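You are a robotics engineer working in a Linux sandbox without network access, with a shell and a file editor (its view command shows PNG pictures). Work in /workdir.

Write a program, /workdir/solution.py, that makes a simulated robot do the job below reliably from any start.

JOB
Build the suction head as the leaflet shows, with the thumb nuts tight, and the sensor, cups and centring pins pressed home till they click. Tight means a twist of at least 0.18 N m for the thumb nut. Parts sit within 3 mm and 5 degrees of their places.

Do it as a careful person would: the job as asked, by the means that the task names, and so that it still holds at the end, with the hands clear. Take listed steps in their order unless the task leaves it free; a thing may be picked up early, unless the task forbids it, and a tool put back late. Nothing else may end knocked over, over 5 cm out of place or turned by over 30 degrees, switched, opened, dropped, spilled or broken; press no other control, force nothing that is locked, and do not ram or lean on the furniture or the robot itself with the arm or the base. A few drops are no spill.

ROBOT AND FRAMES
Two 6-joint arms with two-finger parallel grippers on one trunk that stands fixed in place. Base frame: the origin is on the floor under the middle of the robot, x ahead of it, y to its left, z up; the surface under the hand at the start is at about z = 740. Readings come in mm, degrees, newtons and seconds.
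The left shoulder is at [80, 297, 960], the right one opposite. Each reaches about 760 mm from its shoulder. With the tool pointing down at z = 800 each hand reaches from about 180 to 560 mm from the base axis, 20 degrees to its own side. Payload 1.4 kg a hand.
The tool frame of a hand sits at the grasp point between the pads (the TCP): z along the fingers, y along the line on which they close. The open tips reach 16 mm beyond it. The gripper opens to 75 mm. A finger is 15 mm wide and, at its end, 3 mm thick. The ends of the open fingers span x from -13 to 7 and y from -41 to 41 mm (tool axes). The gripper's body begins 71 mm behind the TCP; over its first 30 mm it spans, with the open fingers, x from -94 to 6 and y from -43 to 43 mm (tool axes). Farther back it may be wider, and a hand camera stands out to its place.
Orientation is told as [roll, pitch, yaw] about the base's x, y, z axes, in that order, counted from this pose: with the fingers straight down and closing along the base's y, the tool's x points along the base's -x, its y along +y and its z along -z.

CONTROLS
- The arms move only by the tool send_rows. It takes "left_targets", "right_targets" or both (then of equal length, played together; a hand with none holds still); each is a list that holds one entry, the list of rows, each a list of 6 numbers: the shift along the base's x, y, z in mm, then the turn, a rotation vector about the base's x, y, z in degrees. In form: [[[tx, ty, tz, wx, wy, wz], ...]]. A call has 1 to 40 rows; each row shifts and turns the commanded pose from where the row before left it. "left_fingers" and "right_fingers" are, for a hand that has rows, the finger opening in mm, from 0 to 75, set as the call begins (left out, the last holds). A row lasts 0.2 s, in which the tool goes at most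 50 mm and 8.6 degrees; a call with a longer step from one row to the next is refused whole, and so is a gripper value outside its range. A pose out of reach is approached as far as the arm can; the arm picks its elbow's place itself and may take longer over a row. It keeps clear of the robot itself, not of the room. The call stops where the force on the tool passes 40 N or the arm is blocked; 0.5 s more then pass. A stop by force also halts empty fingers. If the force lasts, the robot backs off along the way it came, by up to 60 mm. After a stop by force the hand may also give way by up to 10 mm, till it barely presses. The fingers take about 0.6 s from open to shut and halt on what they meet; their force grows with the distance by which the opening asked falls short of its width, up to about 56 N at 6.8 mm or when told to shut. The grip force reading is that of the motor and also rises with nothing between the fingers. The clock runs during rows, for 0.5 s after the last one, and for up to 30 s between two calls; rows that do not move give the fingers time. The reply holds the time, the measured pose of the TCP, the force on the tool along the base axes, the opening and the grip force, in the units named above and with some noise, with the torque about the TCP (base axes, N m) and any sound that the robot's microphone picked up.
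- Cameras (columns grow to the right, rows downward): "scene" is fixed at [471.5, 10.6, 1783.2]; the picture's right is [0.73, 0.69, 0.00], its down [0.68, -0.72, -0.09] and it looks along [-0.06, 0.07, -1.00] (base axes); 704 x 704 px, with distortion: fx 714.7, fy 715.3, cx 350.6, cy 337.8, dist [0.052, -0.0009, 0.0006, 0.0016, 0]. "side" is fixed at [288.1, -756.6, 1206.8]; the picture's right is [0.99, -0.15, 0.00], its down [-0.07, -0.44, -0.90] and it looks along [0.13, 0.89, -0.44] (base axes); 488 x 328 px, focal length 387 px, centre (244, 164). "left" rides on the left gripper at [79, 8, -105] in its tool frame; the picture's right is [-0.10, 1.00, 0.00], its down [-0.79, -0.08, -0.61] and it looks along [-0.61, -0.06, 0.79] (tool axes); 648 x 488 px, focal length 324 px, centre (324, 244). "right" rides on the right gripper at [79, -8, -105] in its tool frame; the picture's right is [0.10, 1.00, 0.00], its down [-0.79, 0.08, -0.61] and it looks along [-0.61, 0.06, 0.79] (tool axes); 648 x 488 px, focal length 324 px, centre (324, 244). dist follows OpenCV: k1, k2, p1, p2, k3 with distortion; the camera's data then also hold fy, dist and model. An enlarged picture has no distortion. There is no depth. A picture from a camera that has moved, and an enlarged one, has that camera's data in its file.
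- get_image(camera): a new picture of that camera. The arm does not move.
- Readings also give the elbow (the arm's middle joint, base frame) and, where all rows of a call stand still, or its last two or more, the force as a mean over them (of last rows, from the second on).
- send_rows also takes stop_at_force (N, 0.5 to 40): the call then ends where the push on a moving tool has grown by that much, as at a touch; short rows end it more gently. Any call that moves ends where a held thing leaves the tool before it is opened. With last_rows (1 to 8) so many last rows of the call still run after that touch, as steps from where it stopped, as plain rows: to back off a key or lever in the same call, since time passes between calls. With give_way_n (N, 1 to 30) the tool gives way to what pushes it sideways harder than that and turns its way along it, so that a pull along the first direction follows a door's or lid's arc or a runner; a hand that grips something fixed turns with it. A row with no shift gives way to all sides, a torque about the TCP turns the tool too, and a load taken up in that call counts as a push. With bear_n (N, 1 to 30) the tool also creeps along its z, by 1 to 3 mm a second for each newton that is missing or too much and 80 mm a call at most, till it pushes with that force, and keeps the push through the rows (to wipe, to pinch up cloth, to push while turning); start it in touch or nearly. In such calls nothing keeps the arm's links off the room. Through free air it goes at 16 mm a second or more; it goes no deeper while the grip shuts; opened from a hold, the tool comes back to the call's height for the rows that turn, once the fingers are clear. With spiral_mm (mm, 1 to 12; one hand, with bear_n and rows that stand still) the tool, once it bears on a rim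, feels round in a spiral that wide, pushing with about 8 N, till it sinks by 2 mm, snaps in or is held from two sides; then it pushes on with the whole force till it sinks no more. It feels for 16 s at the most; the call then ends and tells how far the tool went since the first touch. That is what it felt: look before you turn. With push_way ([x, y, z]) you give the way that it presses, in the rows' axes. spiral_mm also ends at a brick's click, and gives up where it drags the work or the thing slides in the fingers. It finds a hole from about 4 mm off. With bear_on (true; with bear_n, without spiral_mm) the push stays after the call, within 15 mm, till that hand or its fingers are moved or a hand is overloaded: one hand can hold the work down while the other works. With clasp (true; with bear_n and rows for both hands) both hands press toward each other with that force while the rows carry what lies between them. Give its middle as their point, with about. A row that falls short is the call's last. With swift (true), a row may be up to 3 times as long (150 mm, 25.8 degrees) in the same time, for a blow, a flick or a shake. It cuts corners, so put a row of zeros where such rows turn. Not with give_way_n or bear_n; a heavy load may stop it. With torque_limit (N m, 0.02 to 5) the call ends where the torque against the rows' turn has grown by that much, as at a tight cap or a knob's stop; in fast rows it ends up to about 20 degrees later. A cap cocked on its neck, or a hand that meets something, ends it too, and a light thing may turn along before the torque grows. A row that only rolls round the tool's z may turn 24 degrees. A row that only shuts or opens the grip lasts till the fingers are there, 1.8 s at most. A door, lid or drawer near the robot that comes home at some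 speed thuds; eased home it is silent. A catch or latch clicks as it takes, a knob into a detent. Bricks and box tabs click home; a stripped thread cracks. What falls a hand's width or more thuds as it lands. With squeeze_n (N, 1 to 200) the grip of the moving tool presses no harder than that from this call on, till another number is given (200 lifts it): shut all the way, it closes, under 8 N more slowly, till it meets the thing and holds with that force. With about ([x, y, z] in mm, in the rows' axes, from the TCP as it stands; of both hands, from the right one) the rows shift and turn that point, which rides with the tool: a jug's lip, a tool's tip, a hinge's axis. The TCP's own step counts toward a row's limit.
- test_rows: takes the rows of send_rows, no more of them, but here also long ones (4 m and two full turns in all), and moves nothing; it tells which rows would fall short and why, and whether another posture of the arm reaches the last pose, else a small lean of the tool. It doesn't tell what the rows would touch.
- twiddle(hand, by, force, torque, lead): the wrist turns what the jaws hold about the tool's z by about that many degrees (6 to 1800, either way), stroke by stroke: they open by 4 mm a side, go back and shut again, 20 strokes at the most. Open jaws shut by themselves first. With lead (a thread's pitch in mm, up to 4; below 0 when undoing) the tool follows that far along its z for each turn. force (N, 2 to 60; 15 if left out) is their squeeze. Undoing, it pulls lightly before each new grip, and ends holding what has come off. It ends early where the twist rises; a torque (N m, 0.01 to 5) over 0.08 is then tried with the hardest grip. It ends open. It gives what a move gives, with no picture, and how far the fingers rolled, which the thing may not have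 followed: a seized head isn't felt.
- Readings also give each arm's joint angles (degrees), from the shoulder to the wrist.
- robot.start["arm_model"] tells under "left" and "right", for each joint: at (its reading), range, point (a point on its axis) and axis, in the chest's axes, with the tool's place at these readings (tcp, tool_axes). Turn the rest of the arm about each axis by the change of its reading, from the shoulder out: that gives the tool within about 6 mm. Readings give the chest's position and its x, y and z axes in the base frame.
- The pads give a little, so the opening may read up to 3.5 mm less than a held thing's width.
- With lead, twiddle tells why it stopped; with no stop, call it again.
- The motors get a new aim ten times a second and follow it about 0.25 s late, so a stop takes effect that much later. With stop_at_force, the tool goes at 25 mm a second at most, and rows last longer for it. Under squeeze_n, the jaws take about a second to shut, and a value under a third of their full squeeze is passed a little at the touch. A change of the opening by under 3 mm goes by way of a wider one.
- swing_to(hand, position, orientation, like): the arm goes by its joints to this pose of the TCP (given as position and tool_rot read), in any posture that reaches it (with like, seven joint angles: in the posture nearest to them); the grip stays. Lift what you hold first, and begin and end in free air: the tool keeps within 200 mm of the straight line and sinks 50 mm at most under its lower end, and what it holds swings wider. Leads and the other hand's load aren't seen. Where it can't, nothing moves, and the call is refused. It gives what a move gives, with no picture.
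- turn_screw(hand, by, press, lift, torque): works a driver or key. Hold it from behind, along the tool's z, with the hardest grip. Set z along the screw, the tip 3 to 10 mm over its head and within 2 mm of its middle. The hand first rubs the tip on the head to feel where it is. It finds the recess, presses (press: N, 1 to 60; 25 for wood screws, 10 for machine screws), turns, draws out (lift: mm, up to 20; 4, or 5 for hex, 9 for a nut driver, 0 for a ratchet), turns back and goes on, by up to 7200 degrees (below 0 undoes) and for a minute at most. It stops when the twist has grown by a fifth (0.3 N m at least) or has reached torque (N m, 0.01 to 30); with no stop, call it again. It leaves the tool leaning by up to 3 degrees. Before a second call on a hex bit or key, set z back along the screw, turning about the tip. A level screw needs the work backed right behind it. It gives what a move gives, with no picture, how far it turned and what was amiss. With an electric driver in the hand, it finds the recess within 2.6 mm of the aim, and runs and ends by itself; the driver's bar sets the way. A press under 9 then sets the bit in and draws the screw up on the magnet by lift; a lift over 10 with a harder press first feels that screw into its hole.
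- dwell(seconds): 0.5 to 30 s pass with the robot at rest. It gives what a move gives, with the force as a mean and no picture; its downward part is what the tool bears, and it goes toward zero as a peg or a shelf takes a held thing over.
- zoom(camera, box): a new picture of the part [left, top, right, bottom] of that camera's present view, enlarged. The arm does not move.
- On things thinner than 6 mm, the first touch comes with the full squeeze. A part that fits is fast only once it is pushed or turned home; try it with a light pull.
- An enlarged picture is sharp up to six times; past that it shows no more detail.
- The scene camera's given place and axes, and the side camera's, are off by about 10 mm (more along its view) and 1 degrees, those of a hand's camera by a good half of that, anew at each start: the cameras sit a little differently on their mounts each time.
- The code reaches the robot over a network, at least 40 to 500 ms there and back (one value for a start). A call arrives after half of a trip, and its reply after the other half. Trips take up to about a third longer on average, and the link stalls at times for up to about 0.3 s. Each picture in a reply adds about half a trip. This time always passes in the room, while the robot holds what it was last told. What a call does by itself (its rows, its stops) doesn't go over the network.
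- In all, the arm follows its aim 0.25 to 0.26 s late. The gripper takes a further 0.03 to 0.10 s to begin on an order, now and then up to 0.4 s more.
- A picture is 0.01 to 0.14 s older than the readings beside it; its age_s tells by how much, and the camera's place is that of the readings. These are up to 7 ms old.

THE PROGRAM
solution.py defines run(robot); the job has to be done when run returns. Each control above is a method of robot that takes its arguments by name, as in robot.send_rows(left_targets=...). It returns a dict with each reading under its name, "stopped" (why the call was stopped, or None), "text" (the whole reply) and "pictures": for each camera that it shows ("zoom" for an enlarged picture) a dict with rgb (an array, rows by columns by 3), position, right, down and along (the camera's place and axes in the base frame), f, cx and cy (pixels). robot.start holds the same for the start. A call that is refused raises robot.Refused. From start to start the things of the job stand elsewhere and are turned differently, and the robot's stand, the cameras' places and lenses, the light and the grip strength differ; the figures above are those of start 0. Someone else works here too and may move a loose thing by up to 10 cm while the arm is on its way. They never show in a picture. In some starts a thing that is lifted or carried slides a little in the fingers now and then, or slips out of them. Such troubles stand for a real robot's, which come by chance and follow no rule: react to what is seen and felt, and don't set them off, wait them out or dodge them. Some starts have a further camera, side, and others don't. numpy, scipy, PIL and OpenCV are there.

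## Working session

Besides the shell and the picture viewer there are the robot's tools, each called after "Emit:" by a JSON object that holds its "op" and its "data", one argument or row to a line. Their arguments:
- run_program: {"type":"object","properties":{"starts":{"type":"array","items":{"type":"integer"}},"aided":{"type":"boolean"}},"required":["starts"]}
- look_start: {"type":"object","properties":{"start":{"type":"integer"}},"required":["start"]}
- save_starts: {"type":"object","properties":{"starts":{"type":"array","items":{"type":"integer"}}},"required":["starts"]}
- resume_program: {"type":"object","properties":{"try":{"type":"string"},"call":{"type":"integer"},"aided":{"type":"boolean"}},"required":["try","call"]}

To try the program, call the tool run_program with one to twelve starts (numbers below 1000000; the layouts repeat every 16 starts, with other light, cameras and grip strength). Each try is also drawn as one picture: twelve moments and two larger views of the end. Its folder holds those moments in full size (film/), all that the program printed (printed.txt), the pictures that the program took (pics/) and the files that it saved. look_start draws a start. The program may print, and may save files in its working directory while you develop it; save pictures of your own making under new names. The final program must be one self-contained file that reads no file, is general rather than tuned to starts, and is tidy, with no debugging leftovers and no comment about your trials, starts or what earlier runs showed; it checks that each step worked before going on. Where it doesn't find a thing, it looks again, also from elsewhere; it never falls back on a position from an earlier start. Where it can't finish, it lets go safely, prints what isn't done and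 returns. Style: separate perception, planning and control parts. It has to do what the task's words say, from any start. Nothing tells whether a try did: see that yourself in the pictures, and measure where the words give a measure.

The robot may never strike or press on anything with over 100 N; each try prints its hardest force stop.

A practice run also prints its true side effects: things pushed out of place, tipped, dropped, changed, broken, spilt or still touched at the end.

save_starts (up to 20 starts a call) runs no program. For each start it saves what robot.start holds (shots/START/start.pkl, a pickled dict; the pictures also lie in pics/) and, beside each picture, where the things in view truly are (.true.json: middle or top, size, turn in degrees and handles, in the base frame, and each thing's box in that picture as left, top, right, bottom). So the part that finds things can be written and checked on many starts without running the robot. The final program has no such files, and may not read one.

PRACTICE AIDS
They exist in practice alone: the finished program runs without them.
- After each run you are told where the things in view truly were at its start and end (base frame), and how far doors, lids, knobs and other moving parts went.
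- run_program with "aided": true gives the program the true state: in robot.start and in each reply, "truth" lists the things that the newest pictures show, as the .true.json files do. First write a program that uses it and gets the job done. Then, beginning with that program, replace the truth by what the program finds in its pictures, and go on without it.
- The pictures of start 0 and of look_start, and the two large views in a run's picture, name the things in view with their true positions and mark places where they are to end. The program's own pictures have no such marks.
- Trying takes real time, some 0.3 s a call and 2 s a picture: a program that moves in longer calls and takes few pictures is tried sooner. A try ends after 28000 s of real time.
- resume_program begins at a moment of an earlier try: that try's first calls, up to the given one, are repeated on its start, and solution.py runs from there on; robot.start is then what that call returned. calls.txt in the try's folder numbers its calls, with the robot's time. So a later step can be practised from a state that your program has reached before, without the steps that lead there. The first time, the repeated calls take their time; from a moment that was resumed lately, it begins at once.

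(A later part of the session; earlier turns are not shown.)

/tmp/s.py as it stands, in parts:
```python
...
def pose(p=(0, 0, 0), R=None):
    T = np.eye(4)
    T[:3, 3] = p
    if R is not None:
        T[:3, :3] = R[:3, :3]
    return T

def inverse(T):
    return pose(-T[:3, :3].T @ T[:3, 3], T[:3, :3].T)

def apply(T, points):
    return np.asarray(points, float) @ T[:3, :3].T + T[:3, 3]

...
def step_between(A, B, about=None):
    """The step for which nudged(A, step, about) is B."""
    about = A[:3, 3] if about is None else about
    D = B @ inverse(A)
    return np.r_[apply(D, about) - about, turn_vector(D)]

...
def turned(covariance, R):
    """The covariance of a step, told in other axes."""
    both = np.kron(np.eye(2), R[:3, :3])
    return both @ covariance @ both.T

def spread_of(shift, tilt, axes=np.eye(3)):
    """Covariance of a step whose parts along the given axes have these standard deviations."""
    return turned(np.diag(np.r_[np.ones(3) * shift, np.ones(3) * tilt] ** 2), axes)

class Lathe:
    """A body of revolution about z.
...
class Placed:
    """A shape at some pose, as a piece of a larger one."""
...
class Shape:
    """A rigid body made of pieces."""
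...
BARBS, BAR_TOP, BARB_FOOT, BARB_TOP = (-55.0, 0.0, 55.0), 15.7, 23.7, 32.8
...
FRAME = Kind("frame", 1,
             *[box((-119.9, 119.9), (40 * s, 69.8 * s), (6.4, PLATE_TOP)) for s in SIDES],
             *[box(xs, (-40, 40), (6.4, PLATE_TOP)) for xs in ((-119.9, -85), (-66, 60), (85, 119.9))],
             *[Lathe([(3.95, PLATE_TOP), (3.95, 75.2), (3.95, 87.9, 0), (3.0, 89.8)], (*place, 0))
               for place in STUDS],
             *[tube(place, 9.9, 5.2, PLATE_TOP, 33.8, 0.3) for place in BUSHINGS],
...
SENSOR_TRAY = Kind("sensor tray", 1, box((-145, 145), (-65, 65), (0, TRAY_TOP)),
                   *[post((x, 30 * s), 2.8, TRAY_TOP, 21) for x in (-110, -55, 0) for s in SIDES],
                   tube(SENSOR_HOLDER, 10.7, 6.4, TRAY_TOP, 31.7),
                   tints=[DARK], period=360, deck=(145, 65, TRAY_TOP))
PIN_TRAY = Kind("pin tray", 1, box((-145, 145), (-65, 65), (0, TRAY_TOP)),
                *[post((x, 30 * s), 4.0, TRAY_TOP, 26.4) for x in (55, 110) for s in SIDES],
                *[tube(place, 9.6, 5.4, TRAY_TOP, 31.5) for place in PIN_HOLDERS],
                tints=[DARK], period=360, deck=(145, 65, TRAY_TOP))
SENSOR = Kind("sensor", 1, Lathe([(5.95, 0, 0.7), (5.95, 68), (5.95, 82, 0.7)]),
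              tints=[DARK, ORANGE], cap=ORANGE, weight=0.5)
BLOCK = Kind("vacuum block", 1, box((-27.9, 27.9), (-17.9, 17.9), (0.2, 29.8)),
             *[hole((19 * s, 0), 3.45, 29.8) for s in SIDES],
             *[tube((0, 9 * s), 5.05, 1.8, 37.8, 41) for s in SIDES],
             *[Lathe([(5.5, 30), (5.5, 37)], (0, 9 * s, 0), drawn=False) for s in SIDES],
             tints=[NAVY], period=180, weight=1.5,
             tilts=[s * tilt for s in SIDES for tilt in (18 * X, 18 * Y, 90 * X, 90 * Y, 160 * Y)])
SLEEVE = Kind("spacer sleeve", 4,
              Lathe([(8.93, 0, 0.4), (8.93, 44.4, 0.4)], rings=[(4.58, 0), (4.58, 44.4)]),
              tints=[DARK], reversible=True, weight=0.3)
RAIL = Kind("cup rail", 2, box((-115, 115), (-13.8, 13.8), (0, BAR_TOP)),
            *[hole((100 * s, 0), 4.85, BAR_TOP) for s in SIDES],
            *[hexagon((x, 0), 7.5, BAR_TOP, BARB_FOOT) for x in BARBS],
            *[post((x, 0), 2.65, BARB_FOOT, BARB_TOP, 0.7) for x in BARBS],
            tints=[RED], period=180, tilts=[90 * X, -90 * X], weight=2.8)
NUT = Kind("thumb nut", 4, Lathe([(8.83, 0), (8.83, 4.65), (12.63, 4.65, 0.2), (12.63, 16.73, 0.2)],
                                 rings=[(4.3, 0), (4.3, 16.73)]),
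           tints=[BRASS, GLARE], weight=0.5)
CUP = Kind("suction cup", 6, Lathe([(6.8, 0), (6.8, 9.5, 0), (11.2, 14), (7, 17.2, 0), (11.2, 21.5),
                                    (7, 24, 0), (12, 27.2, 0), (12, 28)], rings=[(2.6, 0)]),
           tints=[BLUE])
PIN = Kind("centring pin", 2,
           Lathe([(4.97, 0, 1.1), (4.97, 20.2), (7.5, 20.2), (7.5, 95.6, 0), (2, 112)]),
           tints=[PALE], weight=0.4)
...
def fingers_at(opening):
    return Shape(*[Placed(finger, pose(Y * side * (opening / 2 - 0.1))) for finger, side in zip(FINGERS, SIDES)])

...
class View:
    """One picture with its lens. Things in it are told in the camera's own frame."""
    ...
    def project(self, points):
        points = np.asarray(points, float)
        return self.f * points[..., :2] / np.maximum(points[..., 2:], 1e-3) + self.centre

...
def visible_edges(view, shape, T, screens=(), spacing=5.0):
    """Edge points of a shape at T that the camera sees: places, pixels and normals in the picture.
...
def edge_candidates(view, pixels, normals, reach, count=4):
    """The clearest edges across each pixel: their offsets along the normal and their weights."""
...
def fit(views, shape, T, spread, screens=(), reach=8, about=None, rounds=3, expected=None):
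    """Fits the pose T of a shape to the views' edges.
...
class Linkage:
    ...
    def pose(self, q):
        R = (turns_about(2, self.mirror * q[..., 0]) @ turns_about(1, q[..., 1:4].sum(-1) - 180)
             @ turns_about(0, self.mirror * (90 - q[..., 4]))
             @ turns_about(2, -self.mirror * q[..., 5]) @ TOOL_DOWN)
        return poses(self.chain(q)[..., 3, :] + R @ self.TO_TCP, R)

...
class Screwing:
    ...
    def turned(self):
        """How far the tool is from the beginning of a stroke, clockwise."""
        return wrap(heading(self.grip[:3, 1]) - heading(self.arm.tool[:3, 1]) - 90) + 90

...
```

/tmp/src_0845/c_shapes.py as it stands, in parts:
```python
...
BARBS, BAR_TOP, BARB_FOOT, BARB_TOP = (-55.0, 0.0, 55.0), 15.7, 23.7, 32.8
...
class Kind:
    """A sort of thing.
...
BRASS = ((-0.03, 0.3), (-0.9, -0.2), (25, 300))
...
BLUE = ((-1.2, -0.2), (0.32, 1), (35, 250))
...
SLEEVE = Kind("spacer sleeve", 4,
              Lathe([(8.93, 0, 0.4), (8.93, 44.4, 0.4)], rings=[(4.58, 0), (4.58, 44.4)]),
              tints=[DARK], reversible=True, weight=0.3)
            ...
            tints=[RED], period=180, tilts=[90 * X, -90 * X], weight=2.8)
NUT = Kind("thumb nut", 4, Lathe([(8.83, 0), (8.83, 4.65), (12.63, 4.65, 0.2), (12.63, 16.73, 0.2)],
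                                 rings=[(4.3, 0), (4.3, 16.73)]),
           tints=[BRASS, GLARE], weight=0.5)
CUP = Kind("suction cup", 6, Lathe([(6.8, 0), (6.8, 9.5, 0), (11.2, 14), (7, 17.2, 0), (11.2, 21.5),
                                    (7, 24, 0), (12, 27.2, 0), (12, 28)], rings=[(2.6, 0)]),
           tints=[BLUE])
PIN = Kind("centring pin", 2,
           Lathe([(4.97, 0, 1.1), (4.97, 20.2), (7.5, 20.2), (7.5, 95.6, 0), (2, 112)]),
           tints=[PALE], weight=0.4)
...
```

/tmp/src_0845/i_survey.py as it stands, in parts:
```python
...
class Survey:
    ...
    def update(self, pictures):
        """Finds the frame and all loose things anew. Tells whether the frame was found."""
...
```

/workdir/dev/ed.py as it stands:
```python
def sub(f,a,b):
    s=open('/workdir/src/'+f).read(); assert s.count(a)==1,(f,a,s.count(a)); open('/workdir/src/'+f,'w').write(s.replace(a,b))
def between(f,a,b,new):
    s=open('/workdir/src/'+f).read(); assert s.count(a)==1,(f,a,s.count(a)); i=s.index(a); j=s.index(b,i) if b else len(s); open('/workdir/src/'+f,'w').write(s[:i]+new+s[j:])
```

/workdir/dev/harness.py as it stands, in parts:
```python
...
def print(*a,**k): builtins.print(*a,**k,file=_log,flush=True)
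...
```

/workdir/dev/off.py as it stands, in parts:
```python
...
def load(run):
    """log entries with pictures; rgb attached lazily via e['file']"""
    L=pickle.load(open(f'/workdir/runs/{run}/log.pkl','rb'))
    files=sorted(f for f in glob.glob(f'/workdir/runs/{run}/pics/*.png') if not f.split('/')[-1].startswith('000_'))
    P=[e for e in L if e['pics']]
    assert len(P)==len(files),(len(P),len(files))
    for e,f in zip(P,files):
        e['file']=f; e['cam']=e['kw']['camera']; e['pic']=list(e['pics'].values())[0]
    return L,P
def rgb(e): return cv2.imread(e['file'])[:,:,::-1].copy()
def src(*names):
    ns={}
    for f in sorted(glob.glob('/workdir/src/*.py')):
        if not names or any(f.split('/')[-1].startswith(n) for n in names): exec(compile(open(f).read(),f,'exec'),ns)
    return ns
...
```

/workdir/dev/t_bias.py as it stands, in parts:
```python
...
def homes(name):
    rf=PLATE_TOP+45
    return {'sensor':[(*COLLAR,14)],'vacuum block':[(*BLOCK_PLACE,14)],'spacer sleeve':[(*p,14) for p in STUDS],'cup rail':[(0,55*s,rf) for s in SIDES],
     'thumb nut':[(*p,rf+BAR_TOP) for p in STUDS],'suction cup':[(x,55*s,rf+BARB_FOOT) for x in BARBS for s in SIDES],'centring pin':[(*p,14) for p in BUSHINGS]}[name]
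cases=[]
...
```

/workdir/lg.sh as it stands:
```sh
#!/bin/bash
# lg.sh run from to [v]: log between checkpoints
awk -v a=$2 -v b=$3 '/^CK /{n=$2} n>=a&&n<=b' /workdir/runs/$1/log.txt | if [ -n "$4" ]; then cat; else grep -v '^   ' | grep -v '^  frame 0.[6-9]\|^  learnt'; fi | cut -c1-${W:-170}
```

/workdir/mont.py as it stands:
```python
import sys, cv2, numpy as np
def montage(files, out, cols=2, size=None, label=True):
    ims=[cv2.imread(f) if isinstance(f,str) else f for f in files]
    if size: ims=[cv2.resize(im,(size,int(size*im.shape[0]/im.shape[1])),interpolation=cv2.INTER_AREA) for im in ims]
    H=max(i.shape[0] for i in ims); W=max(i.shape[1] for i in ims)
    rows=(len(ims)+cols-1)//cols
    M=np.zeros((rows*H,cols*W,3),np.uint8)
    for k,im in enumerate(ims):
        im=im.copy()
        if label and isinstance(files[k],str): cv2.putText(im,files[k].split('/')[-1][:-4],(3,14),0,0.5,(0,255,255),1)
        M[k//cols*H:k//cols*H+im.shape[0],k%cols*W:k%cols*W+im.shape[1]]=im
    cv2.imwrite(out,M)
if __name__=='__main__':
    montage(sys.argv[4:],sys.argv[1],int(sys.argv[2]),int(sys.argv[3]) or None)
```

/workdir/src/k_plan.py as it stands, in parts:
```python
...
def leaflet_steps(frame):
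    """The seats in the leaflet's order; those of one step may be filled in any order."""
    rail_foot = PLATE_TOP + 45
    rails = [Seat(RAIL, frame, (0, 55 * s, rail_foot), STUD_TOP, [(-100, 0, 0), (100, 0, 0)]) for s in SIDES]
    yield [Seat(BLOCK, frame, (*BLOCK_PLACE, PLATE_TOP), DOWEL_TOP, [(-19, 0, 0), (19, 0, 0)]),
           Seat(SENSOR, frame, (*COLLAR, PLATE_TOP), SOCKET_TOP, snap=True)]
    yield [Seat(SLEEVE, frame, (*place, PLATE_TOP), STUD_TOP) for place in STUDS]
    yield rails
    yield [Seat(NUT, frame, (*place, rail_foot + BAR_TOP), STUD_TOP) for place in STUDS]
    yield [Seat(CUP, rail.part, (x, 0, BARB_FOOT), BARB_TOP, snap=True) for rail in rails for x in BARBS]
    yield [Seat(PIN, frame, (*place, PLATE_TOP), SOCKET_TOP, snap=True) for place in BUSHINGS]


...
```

```bash
cd /workdir && ls runs/020_start89/pics | sed -n '5,8p;$p'; ls runs/020_start89/pics | wc -l; sed -i "s|if not f.split('/')\[-1\].startswith('000_'))|if not f.split('/')[-1].startswith('000_')); files.sort(key=lambda f:int(f.split('/')[-1].split('_')[0]))|" dev/off.py && cd dev && python3 t_bias.py
```

```text
000_scene.json
000_scene.png
000_side.json
000_side.png
999_left.png
538
vacuum block 10 along% 0.08 +- 0.29 dist 156 across z 0.13 +- 0.20
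     [(80, 0.4), (81, -0.3), (82, 0.3), (83, 0.3), (84, -0.0), (85, 0.4), (86, 0.4), (87, -0.2), (88, -0.3), (89, -0.2)]
sensor 10 along% -0.01 +- 0.27 dist 163 across z 0.51 +- 0.15
     [(80, -0.1), (81, -0.1), (82, -0.4), (83, -0.2), (84, 0.3), (85, 0.2), (86, 0.1), (87, 0.5), (88, -0.2), (89, -0.2)]
spacer sleeve 37 along% -0.46 +- 0.37 dist 168 across z 0.36 +- 0.20
     [(80, -0.2), (81, -0.4), (82, -0.4), (83, -0.6), (84, -0.5), (85, -0.3), (86, -0.3), (87, -0.8), (88, -0.6), (89, -0.3)]
cup rail 17 along% -0.12 +- 0.27 dist 167 across z 0.25 +- 0.27
     [(80, 0.1), (81, -0.2), (82, -0.1), (83, 0.1), (84, -0.4), (85, -0.4), (87, -0.0), (88, -0.2), (89, -0.0)]
thumb nut 29 along% -0.41 +- 0.37 dist 165 across z 0.14 +- 0.23
     [(80, -0.5), (81, -0.0), (83, -0.4), (84, -0.1), (85, -0.5), (87, -0.7), (88, -0.4), (89, -0.7)]
suction cup 36 along% -2.65 +- 0.71 dist 166 across z 0.26 +- 0.34
     [(81, -2.0), (83, -2.6), (84, -3.4), (85, -2.8), (87, -3.1), (88, -2.4), (89, -2.8)]
[[87.0, -2.0, 19.4, 0.6, -0.1], [88.0, -1.9, 24.6, 0.5, 0.0], [83.0, -1.7, 28.6, 0.5, 0.6], [83.0, -1.7, 28.6, 0.5, 0.5], [84.0, -3.4, 29.0, 0.7, -0.0], [83.0, -3.0, 29.8, 0.6, 0.3], [87.0, -3.5, 36.3, 0.7, 0.2], [87.0, -3.5, 37.9, 0.7, 0.3], [81.0, -2.5, 38.3, 0.5, -0.1], [81.0, -1.0, 38.8, 0.5, 0.1], [85.0, -3.0, 39.3, 0.7, 0.3], [83.0, -3.3, 39.6, 0.7, 0.1], [85.0, -1.9, 40.7, 0.5, -0.0], [83.0, -3.1, 41.4, 0.6, 0.1], [88.0, -1.7, 42.8, 0.6, 0.5], [88.0, -2.3, 45.2, 0.5, 0.2], [88.0, -3.2, 45.5, 0.6, 0.7], [89.0, -2.6, 46.2, 0.6, 0.5], [89.0, -2.7, 46.4, 0.5, -0.0], [85.0, -2.3, 46.4, 0.5, 0.0], [85.0, -2.6, 46.8, 0.7, 0.5], [87.0, -2.9, 47.6, 0.6, 0.0], [89.0, -2.0, 48.4, 0.5, -0.0], [89.0, -2.5, 48.8, 0.5, 0.5], [83.0, -2.5, 49.8, 0.5, 0.4], [88.0, -3.2, 50.9, 0.7, 1.3], [85.0, -3.3, 51.0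, 0.5, 0.4], [81.0, -2.7, 52.0, 0.7, 0.2], [81.0, -1.8, 61.1, 0.5, 0.3], [87.0, -3.5, 62.0, 0.6, 0.9], [89.0, -4.0, 62.0, 0.6, 0.3], [87.0, -3.1, 62.2, 0.6, 0.4], [81.0, -2.8, 62.3, 0.6, 0.2], [85.0, -3.6, 63.6, 0.6, 0.6], [89.0, -3.2, 63.8, 0.6, 0.2], [81.0, -1.4, 95.0, 0.5, -0.7]]
centring pin 10 along% -0.70 +- 0.60 dist 175 across z 0.02 +- 0.30
     [(81, 0.0), (83, -0.7), (85, -1.1), (87, -1.4), (89, -0.3)]
```

```bash
cd /workdir && cat > dev/t_cup.py <<'E'
from off import *
G=src(); globals().update({k:v for k,v in G.items() if k[0]!='_' and k!='load'})
cases=[c for c in pickle.load(open('/tmp/done_cases.pkl','rb')) if c[1]=='suction cup']
ims=[]
for s,name,home,n,es in cases[1::6]:
    v=View(dict(es[-1]['pic'],rgb=rgb(es[-1]))); T=inverse(n['camera'])@home; c=v.project(apply(T,CUP.shape.middle)); r=int(22*v.f/T[2,3])
    S=500/(2*r); M=np.array([[S,0,250-S*c[0]],[0,S,250-S*c[1]]]); im=cv2.warpAffine(v.rgb[:,:,::-1],M,(500,500),flags=cv2.INTER_CUBIC)
    im=cv2.convertScaleAbs(im,alpha=1.4)
    for u in (visible_edges(v,CUP.shape,T,(),9)[1]@M[:,:2].T+M[:,2]).round().astype(int): im[u[1]:u[1]+2,u[0]:u[0]+2]=(0,255,255)
    ims.append(im)
cv2.imwrite('/tmp/m.png',np.vstack([np.hstack(ims[:3]),np.hstack(ims[3:6])]))
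E
cd dev && python3 t_cup.py
```

```text
(no output)
```

View /tmp/m.png

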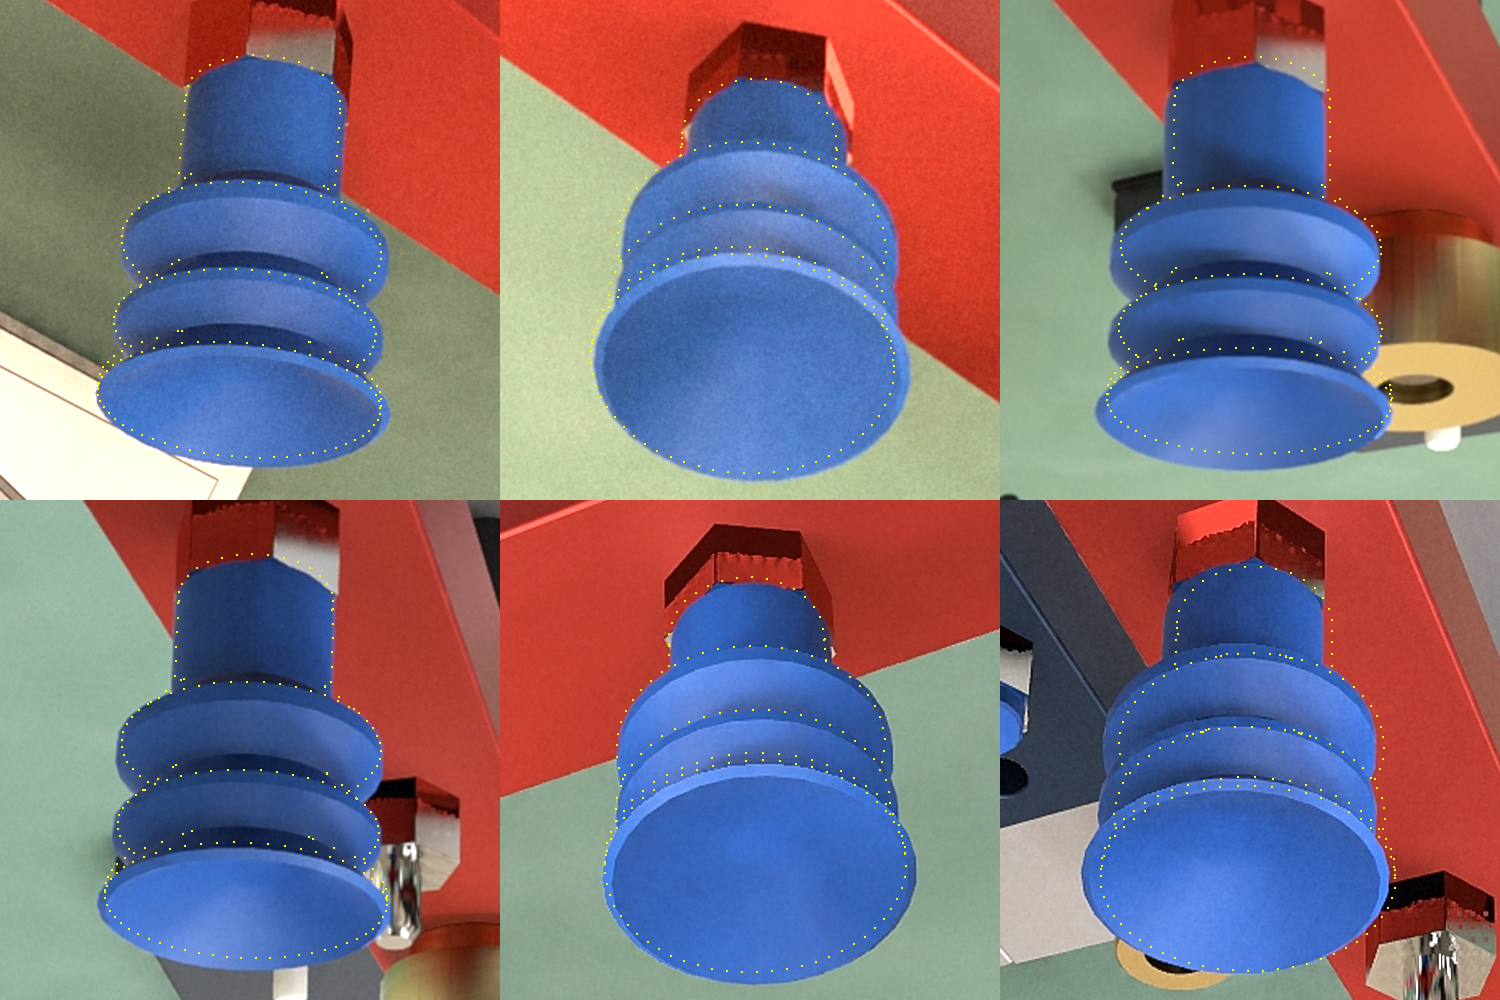

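```bash
cd /workdir && cat > dev/t_cup2.py <<'E'
from off import *
np.set_printoptions(suppress=True,linewidth=200,precision=2)
G=src(); globals().update({k:v for k,v in G.items() if k[0]!='_' and k!='load'})
KINDS={k.name:k for k in (FRAME,SENSOR_TRAY,PIN_TRAY,SENSOR,BLOCK,SLEEVE,RAIL,NUT,CUP,PIN)}
cases=[c for c in pickle.load(open('/tmp/done_cases.pkl','rb')) if c[1]=='suction cup']
D=[]
for s,name,home,n,es in cases:
    v=View(dict(es[-1]['pic'],rgb=rgb(es[-1]))); B=inverse(n['camera'])
    rail=min((T for k,T,c in n['things'] if k=='cup rail'),key=lambda T:np.linalg.norm(T[:3,3]-home[:3,3]))
    p=min((apply(rail,(x,0,0)) for x in BARBS),key=lambda p:np.linalg.norm(p-home[:3,3])); home=pose([*p[:2],home[2,3]],home)
    near=[Placed(KINDS[k].shape,B@T) for j,(k,T,c) in enumerate(n['things']) if j!=n['which'] and k=='suction cup' and np.linalg.norm(T[:3,3]-home[:3,3])<70]+[Placed(fingers_at(o),B@T) for T,o in n['hands'] if np.linalg.norm(T[:3,3]-home[:3,3])<200]
    D.append([v,B,B@home,near,B@home])
# rings: neck foot, bulge1 low, bulge1 high, bulge2 low, bulge2 high, lip low, lip top
p=np.array([[7,0],[11.4,13.6],[11.4,14.9],[11.4,21.1],[11.4,22.4],[12.3,28.2],[12.1,29.0]])
def shape(p): return Shape(Lathe([tuple(p[0]),(p[0,0],9.9,0),tuple(p[1]),tuple(p[2]),(7.3,17.9,0),tuple(p[3]),tuple(p[4]),(7.3,24.9,0),tuple(p[5]),tuple(p[6])],rings=[(2.6,0)]))
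for it in range(9):
    sh=shape(p); N=len(p)*2; H=np.eye(N)/2.0**2; g=np.zeros(N); sup=[]; pose_d=[]
    for d in D:
        v,B,home,near,T=d; about=apply(home,14*Z); prior=turned(spread_of([.5,.5,.25],[1,1,.1]),B)
        f=fit([v],sh,T,prior,near,9 if it==0 else 4,about,expected=home); T=d[4]=f.T; sup.append(f.support); st=step_between(home,T,about); pose_d.append(B[:3,:3].T@st[:3])
        pts,px,nm=visible_edges(v,sh,T,near); loc=apply(inverse(T),pts); rz=np.c_[np.hypot(loc[:,0],loc[:,1]),loc[:,2]]
        k=np.linalg.norm(rz[:,None]-p,axis=2); ring=k.argmin(1); on=k.min(1)<1e-3; wall=(np.abs(rz[:,0]-p[0,0])<1e-3)&~on&(rz[:,1]<9.8); ring[wall]=0
        wh,w=edge_candidates(v,px,nm,5); lk=w*np.exp(-.5*(wh/(2.2 if it<4 else 1.3))**2); miss=(lk*wh).sum(1)/(lk.sum(1)+1e-9); tr=lk.sum(1)/(lk.sum(1)+.15)*(on|wall)
        slope=np.c_[nm,-(pts[:,:2]*nm).sum(1)/pts[:,2]]*(v.f/pts[:,2])[:,None]; Jp=np.c_[slope,np.cross(pts-about,slope)*np.pi/180]
        Js=np.zeros((len(pts),N)); i=np.arange(len(pts)); Js[i,2*ring]=(slope*((loc*(1,1,0)/rz[:,:1])@T[:3,:3].T)).sum(1); Js[i,2*ring+1]=slope@T[:3,2]*~wall
        W=tr/2.0**2; Pi=np.linalg.inv(prior); A=(Jp.T*W)@Jp+Pi; C=(Js.T*W)@Jp; bp=(Jp.T*W)@miss-Pi@st
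        H+=(Js.T*W)@Js-C@np.linalg.solve(A,C.T); g+=(Js.T*W)@miss-C@np.linalg.solve(A,bp)
    p=p+np.linalg.solve(H,g).reshape(-1,2); print(it,round(np.mean(sup),3),p.ravel(),np.mean(pose_d,0),np.std(pose_d,0))
ims=[]; sh=shape(p)
for v,B,home,near,T in D[1::6]:
    c=v.project(apply(T,14*Z)); S=500/(2*int(20*v.f/T[2,3])); M=np.array([[S,0,250-S*c[0]],[0,S,250-S*c[1]]]); im=cv2.convertScaleAbs(cv2.warpAffine(v.rgb[:,:,::-1],M,(500,500),flags=cv2.INTER_CUBIC),alpha=1.4)
    for u in (visible_edges(v,sh,T,(),12)[1]@M[:,:2].T+M[:,2]).round().astype(int): im[u[1]:u[1]+2,u[0]:u[0]+2]=(0,255,255)
    ims.append(im)
cv2.imwrite('/tmp/m.png',np.hstack([ims[0],ims[1],ims[3]]))
E
cd dev && time python3 t_cup2.py
```

```text
0 0.481 [ 7.    0.51 11.43 13.94 11.56 15.45 11.43 21.38 11.54 22.51 12.43 28.31 12.07 29.17] [0.2  0.16 0.17] [0.3  0.37 0.31]
1 0.644 [ 7.    0.59 11.42 13.99 11.6  15.56 11.43 21.46 11.6  22.53 12.51 28.37 12.04 29.2 ] [0.06 0.04 0.06] [0.19 0.26 0.34]
2 0.671 [ 7.01  0.6  11.41 14.01 11.6  15.61 11.41 21.51 11.61 22.56 12.53 28.43 12.   29.22] [ 0.07  0.05 -0.03] [0.18 0.27 0.33]
3 0.671 [ 7.01  0.59 11.41 14.02 11.6  15.64 11.39 21.53 11.61 22.57 12.53 28.46 11.98 29.23] [ 0.07  0.05 -0.05] [0.17 0.27 0.33]
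4 0.671 [ 7.01  0.59 11.44 14.08 11.58 15.68 11.43 21.56 11.58 22.64 12.52 28.54 11.92 29.27] [ 0.07  0.05 -0.06] [0.17 0.28 0.34]
5 0.714 [ 7.01  0.59 11.46 14.1  11.57 15.69 11.46 21.61 11.57 22.68 12.51 28.59 11.88 29.29] [ 0.06  0.05 -0.06] [0.18 0.27 0.35]
6 0.73 [ 7.01  0.58 11.46 14.12 11.57 15.7  11.48 21.64 11.57 22.69 12.51 28.61 11.86 29.3 ] [ 0.06  0.05 -0.05] [0.18 0.26 0.36]
7 0.735 [ 7.02  0.58 11.46 14.13 11.56 15.71 11.49 21.66 11.56 22.7  12.5  28.62 11.85 29.3 ] [ 0.06  0.05 -0.05] [0.18 0.26 0.36]
8 0.737 [ 7.02  0.58 11.46 14.13 11.56 15.71 11.49 21.66 11.56 22.71 12.5  28.63 11.84 29.3 ] [ 0.06  0.05 -0.05] [0.18 0.26 0.36]
real	0m19.395s
user	0m17.879s
sys	0m1.684s
```

View /tmp/m.png

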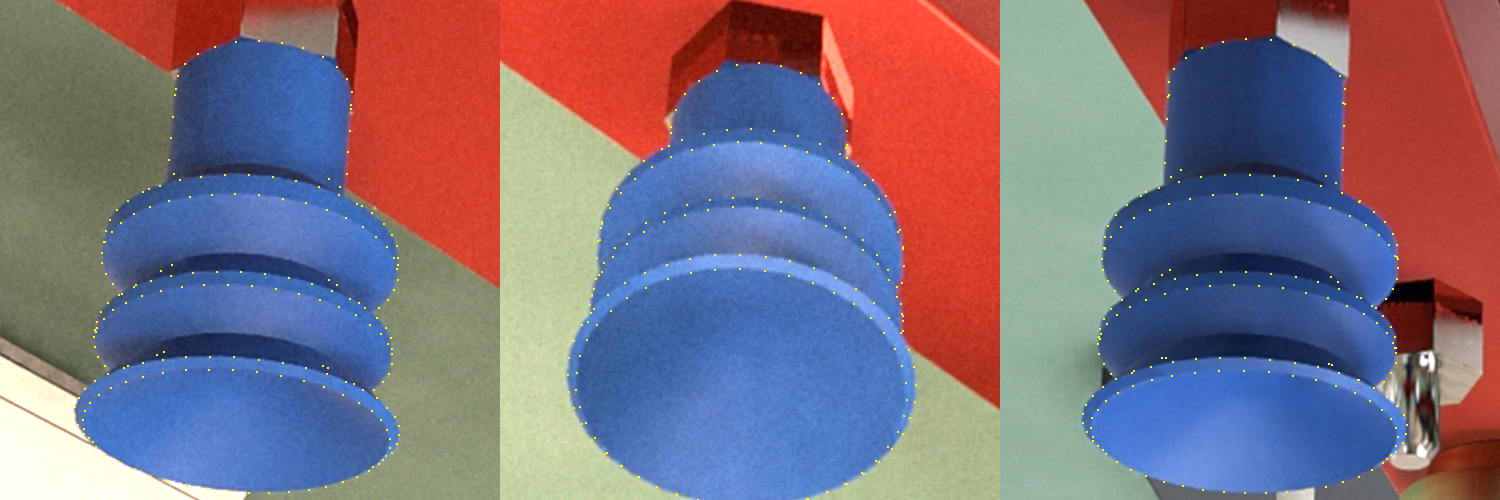

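```bash
cd /workdir/dev && python3 - <<'E'
from ed import *
between('c_shapes.py','CUP = Kind(','PIN = Kind(','''CUP = Kind("suction cup", 6,
           Lathe([(7.0, 0), (7.0, 9.4, 0), (11.46, 13.55), (11.56, 15.15), (7.3, 17.3, 0), (11.5, 21.1),
                  (11.56, 22.15), (7.3, 24.3, 0), (12.5, 28.05), (11.84, 28.7)], rings=[(2.6, 0)]),
           tints=[BLUE])
''')
sub('c_shapes.py','Lathe([(8.93, 0, 0.4), (8.93, 44.4, 0.4)], rings=[(4.58, 0), (4.58, 44.4)])','Lathe([(8.96, 0, 0.4), (8.96, 44.7, 0.4)], rings=[(4.6, 0), (4.6, 44.7)])')
between('c_shapes.py','NUT = Kind(','           tints=[BRASS','''NUT = Kind("thumb nut", 4, Lathe([(8.87, 0), (8.87, 4.7), (12.68, 4.7, 0.2), (12.68, 16.8, 0.2)],
                                 rings=[(4.3, 0), (4.3, 16.8)]),
''')
sub('c_shapes.py','(4.97, 20.2), (7.5, 20.2), (7.5, 95.6, 0), (2, 112)]','(4.97, 20.3), (7.54, 20.3), (7.54, 96.2, 0), (2, 112.7)]')
sub('k_plan.py','(x, 0, BARB_FOOT), BARB_TOP','(x, 0, BARB_FOOT + 0.3), BARB_TOP')
E
sed -i 's/rf+BARB_FOOT)/rf+BARB_FOOT+.6)/' t_bias.py; python3 t_bias.py | grep along; cd ..; ./lg.sh 020_start83 31 100 | grep -v 'pic ' | head -64 | cut -c1-150
```

```text
vacuum block 10 along% 0.08 +- 0.29 dist 156 across z 0.13 +- 0.20
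sensor 10 along% -0.01 +- 0.27 dist 163 across z 0.51 +- 0.15
spacer sleeve 37 along% 0.12 +- 0.33 dist 168 across z 0.35 +- 0.21
cup rail 17 along% -0.12 +- 0.27 dist 167 across z 0.25 +- 0.27
thumb nut 29 along% -0.06 +- 0.39 dist 165 across z 0.13 +- 0.23
suction cup 36 along% 0.03 +- 0.36 dist 166 across z -0.01 +- 0.34
centring pin 10 along% -0.04 +- 0.61 dist 174 across z -0.19 +- 0.31
CK 35
  scene frame 0.78
SURVEY 45 23 [457.2 -87.6 740. ] [(1.07, 'sensor tray'), (1.09, 'pin tray')]
ROUTE vacuum block [ 574.5 -258.7  748.5] [-28.   0.  14.] right 0.9 86.6
  find vacuum block 0.78 486 [(0.75, 16), (0.76, 16), (0.32, 160), (0.75, 16), (0.33, 160), (0.34, 19), (0.74, 16)] was 16 off [ 1.3 10.5 -0.6]
  take right 0.9 [ 1.   9.6 -0.6 -0.3 -0.6  0.1] slant 0 open 50.0
  grip 35.5 [-1.4 -0.3 -0.4 -0.   0.3 -0. ] [ 0.9  0.1  0.2  0.1 -0.2  0.2]
CK 52
 LEG seat 0.0 122.4
  frame moved? 0.57 0.55
  frame 0.57 1253 tool [ 1.2  0.9  0.2 -0.1 -0.5 -0. ] place [-0.  -0.1  0. ]
  sight vacuum block 0.7 385 [ 2.   0.1 -0.5 -0.  -0.1  0.1] along -1.9 sd [0.5 0.1 0.6 0.3 0.2 0.2]
  misses [[0.03, -2.9, 25.51], [0.04, -2.9, 25.5]] tilt 0.6
  frame moved? 0.57 0.58
  frame 0.57 1280 tool [-0.1  0.1 -0.3  0.   0.   0.1] place [-0.  -0.1 -0. ]
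  sight vacuum block 0.69 379 [ 0.1 -0.  -0.1 -0.1  0.  -0. ] along -0.3 sd [0.4 0.1 0.4 0.2 0.2 0.2]
  misses [[-2.16, -0.39, 18.51], [-2.28, -0.39, 18.32]] tilt 0.3
  dipped 0.22 [[0.48, 0.44, 0.16], [0.92, 0.44, -0.08]]
  pushed [[1.52, -0.39, -0.2], [1.74, -0.39, -0.06]]
  wiggled [[3.06, 0.76, -0.17], [3.28, 0.76, -0.0]]
  frame moved? 0.55 0.56
  frame 0.55 1282 tool [ 0.2  0.4  0.5  0.  -0.1  0.1] place [-0.  -0.2 -0.1]
  sight vacuum block 0.64 384 [ 0.1  0.  -0.2 -0.2 -0.1 -0.1] along -0.3 sd [0.4 0.1 0.5 0.3 0.2 0.2]
  misses [[3.32, 1.14, 12.39], [3.35, 1.14, 12.62]] tilt 0.8
  frame moved? 0.59 0.6
  frame 0.59 1293 tool [-1.2  0.4 -0.8 -0.  -0.   0.1] place [ 0.1 -0.2 -0.1]
  sight vacuum block 0.7 384 [ 0.2 -0.  -0.2  0.1 -0.1  0. ] along -1.0 sd [0.3 0.1 0.4 0.2 0.2 0.2]
  misses [[1.05, 0.67, 19.73], [1.03, 0.67, 19.91]] tilt 0.5
  dipped 1.14 [[-0.86, 1.31, -0.25], [0.89, 1.26, -0.35]]
  pushed [[1.29, 1.17, -0.43], [1.72, 1.16, -0.13]]
  wiggled [[2.84, 3.89, -0.62], [3.23, 3.88, 0.05]]
  frame moved? 0.58 0.55
  frame 0.58 1322 tool [ 0.5 -0.1  0.5  0.  -0.1  0. ] place [ 0.  -0.2 -0.1]
  sight vacuum block 0.69 380 [ 0.3 -0.  -0.3 -0.  -0.   0. ] along -0.7 sd [0.4 0.1 0.5 0.3 0.2 0.2]
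  misses [[3.51, 3.31, 12.02], [3.89, 3.3, 12.75]] tilt 1.3
  frame moved? 0.56 0.58
  frame 0.56 1291 tool [-0.9  0.7 -0.5 -0.1  0.   0. ] place [ 0.2 -0.3 -0.1]
  sight vacuum block 0.69 387 [ 0.3 -0.  -0.4 -0.  -0.1 -0. ] along -1.4 sd [0.3 0.1 0.4 0.2 0.2 0.2]
  misses [[-1.2, 0.03, 18.87], [-1.28, 0.03, 18.85]] tilt 0.2
  dipped 0.48 [[0.53, -0.6, -0.07], [1.26, -0.61, -0.44]]
  pushed [[2.17, 0.32, -0.45], [2.35, 0.32, -0.22]]
  wiggled [[3.13, 2.22, -0.74], [3.26, 2.22, -0.12]]
  frame moved? 0.58 0.58
  frame 0.58 1307 tool [-0.2 -0.1  0.5  0.1 -0.   0. ] place [ 0.2 -0.2 -0.1]
  sight vacuum block 0.71 385 [ 0.4 -0.  -0.5  0.  -0.1 -0. ] along -1.0 sd [0.4 0.1 0.5 0.3 0.2 0.2]
  misses [[2.95, 1.6, 11.95], [3.07, 1.59, 12.68]] tilt 1.2
  frame moved? 0.58 0.58
  frame 0.58 1293 tool [ 0.1 -0.  -0.7 -0.  -0.  -0.1] place [ 0.2 -0.3 -0.1]
  sight vacuum block 0.7 387 [ 0.3 -0.  -0.4  0.  -0.1  0. ] along -1.4 sd [0.3 0.1 0.4 0.2 0.2 0.2]
  misses [[0.5, 0.73, 18.11], [0.37, 0.73, 18.24]] tilt 0.2
  dipped 0.81 [[0.02, 1.93, -0.45], [1.32, 1.9, -0.05]]
  pushed [[0.96, 2.85, -0.43], [1.09, 2.85, -0.02]]
  wiggled [[1.77, 5.29, -0.49], [2.0, 5.28, 0.12]]
  frame moved? 0.57 0.58
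  frame 0.57 1355 tool [ 0.5  0.1  0.3  0.1 -0.1  0. ] place [ 0.  -0.3 -0.1]
  sight vacuum block 0.69 385 [ 0.4 -0.1 -0.5 -0.  -0.1 -0. ] along -1.0 sd [0.4 0.1 0.5 0.3 0.2 0.2]
  misses [[2.52, 4.92, 11.97], [2.74, 4.91, 12.69]] tilt 1.2
  frame moved? 0.57 0.58
  frame 0.57 1299 tool [-1.3  0.1 -0.6 -0.1  0.   0.2] place [ 0.4 -0.3 -0.2]
  sight vacuum block 0.7 384 [ 0.3 -0.  -0.3  0.  -0.1  0. ] along -1.4 sd [0.3 0.1 0.4 0.2 0.2 0.2]
  misses [[-1.24, -0.02, 18.53], [-1.36, -0.02, 18.58]] tilt 0.1
  dipped 1.71 [[-0.14, 1.46, -0.17], [0.93, 1.43, -0.45]]
  pushed [[1.87, 1.34, -0.42], [2.12, 1.34, -0.42]]
  wiggled [[2.47, 1.61, -0.37], [2.86, 1.6, -0.45]]
```

```bash
cd /workdir/runs/020_start83; ls o00* | tr '\n' ' '; python3 ../../mont.py /tmp/m.png 3 520 o0029find.jpg o0055seat.jpg o0058seat.jpg o0068seat.jpg $(ls o0*seat.jpg | sed -n '8p;12p')
```

```text
o0013survey.jpg o0015cal.jpg o0017cal.jpg o0019cal.jpg o0022cal.jpg o0024cal.jpg o0026cal.jpg o0029find.jpg o0045survey.jpg o0048find.jpg o0055seat.jpg o0058seat.jpg o0068seat.jpg o0073seat.jpg o0084seat.jpg o0089seat.jpg 
```

View /tmp/m.png

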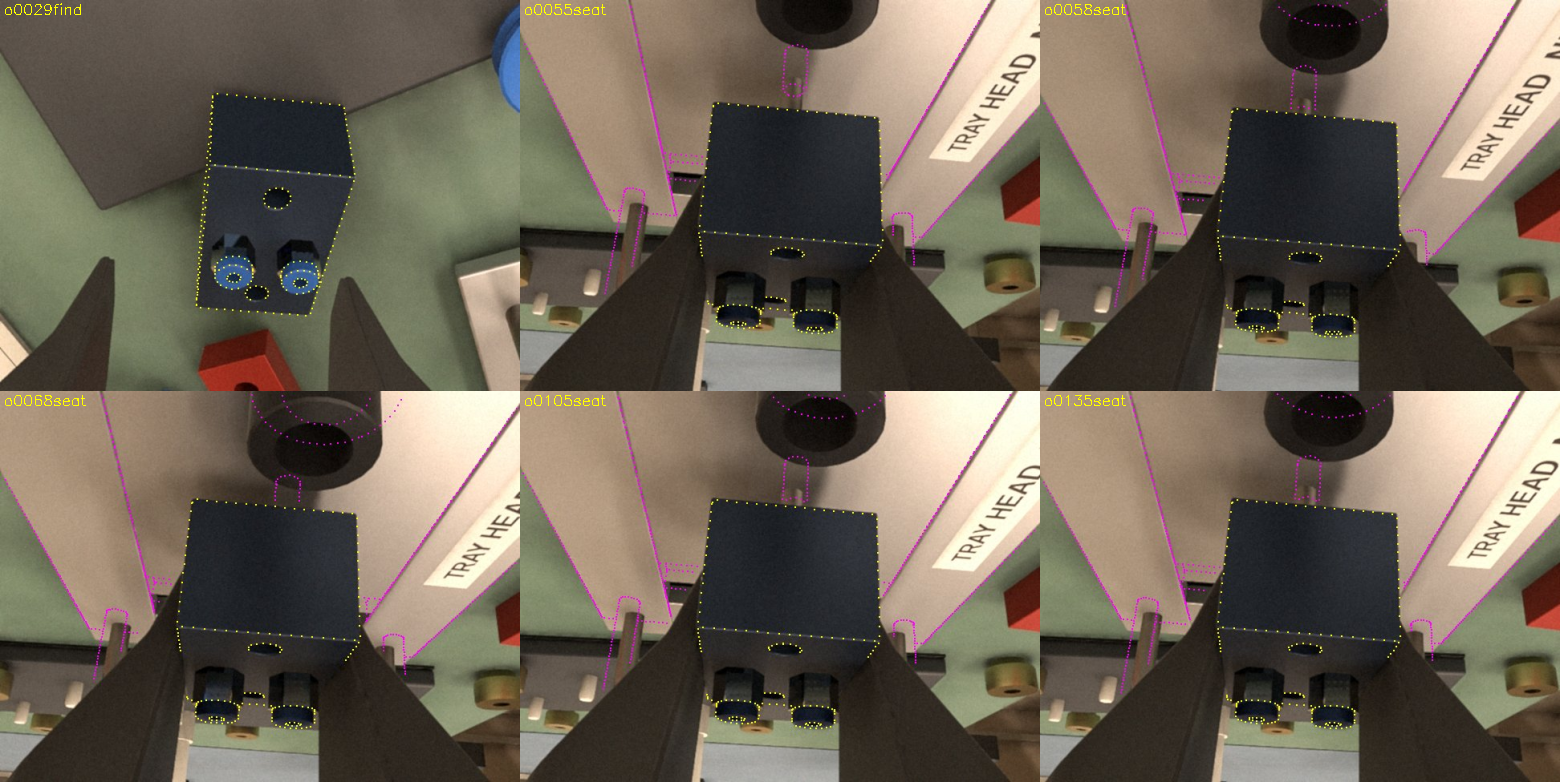

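```bash
cd /workdir; ./lg.sh 020_start83 2 2 v | grep -v '^   go\|pic ' | head -16 | cut -c1-150; python3 - <<'E'
import re,glob,numpy as np
for f in sorted(glob.glob('runs/020_*/log.txt')):
    s=np.array([float(m) for m in re.findall(r'  frame ([\d.]+) ',open(f).read())]); print(f[14:16],len(s),'first6',s[:6],'pct',np.percentile(s,[0,3,10,50,90]).round(2))
E
cd runs/020_start83; python3 ../../mont.py /tmp/m.png 3 520 o0022cal.jpg o0024cal.jpg o0026cal.jpg
```

```text
CK 2
  scene frame 0.78
SURVEY 13 23 [457.2 -87.6 740. ] [(1.07, 'sensor tray'), (1.09, 'pin tray')]
  mount 0.97 [  2.8   0.1 -10.1  -0.    0.2   0.3]
  frame moved? 0.53 0.52
  frame 0.53 682 tool [25.9 -0.5 -1.  -1.5  1.5  2.1] place [-0.  0.  0.]
  frame 0.78 677 tool [ 1.9 -4.8 -1.   0.3 -0.4  0.2] place [-0.  0. -0.]
  frame moved? 0.52 0.75
  frame 0.75 653 tool [-0.3 -0.6 -0.   1.1  0.4  0.1] place [ 1.6  8.5 -0.3]
  mount 0.9 [ 0.7  2.8 -0.6 -0.1 -0.1 -0.1]
  frame 0.75 699 tool [ 8.8  6.8 -2.8 -1.3 -3.2  5.3] place [ 1.4  8.7 -0.3]
  frame 0.76 709 tool [ 0.7  0.2 -0.6  0.1  0.1 -0.1] place [ 1.4  8.7 -0.3]
  frame 0.72 663 tool [0.4 1.6 1.1 0.3 0.  0.2] place [ 1.5  8.5 -0.3]
ROUTE vacuum block [ 573.3 -259.2  747.6] [-28.   0.  14.] right 0.1 66.6
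  find vacuum block 0.78 515 [(0.81, 16), (0.82, 16), (0.81, 16), (0.81, 16), (0.61, 163), (0.61, 163), (0.44, 15)] was 16 off [2.3 8.3 1.2]
  learnt [-0.5 -1.  -0.1 -0.   0.  -0. ] rest 768.6 768.9
80 206 first6 [0.84 0.8  0.82 0.81 0.82 0.77] pct [0.68 0.71 0.73 0.75 0.82]
81 112 first6 [0.71 0.77 0.78 0.74 0.77 0.73] pct [0.55 0.59 0.61 0.67 0.74]
82 33 first6 [0.61 0.7  0.76 0.74 0.79 0.83] pct [0.61 0.7  0.72 0.79 0.83]
83 168 first6 [0.53 0.78 0.75 0.75 0.76 0.72] pct [0.46 0.55 0.57 0.72 0.81]
84 214 first6 [0.77 0.85 0.81 0.67 0.68 0.69] pct [0.67 0.71 0.75 0.79 0.83]
85 132 first6 [0.75 0.78 0.81 0.73 0.67 0.72] pct [0.53 0.63 0.65 0.72 0.8 ]
86 18 first6 [0.77 0.76 0.8  0.74 0.78 0.79] pct [0.74 0.75 0.76 0.78 0.82]
87 169 first6 [0.55 0.71 0.74 0.77 0.81 0.76] pct [0.53 0.55 0.61 0.72 0.78]
88 162 first6 [0.77 0.84 0.81 0.77 0.81 0.78] pct [0.6  0.65 0.69 0.74 0.78]
89 116 first6 [0.81 0.77 0.82 0.75 0.79 0.77] pct [0.65 0.67 0.74 0.77 0.84]
```

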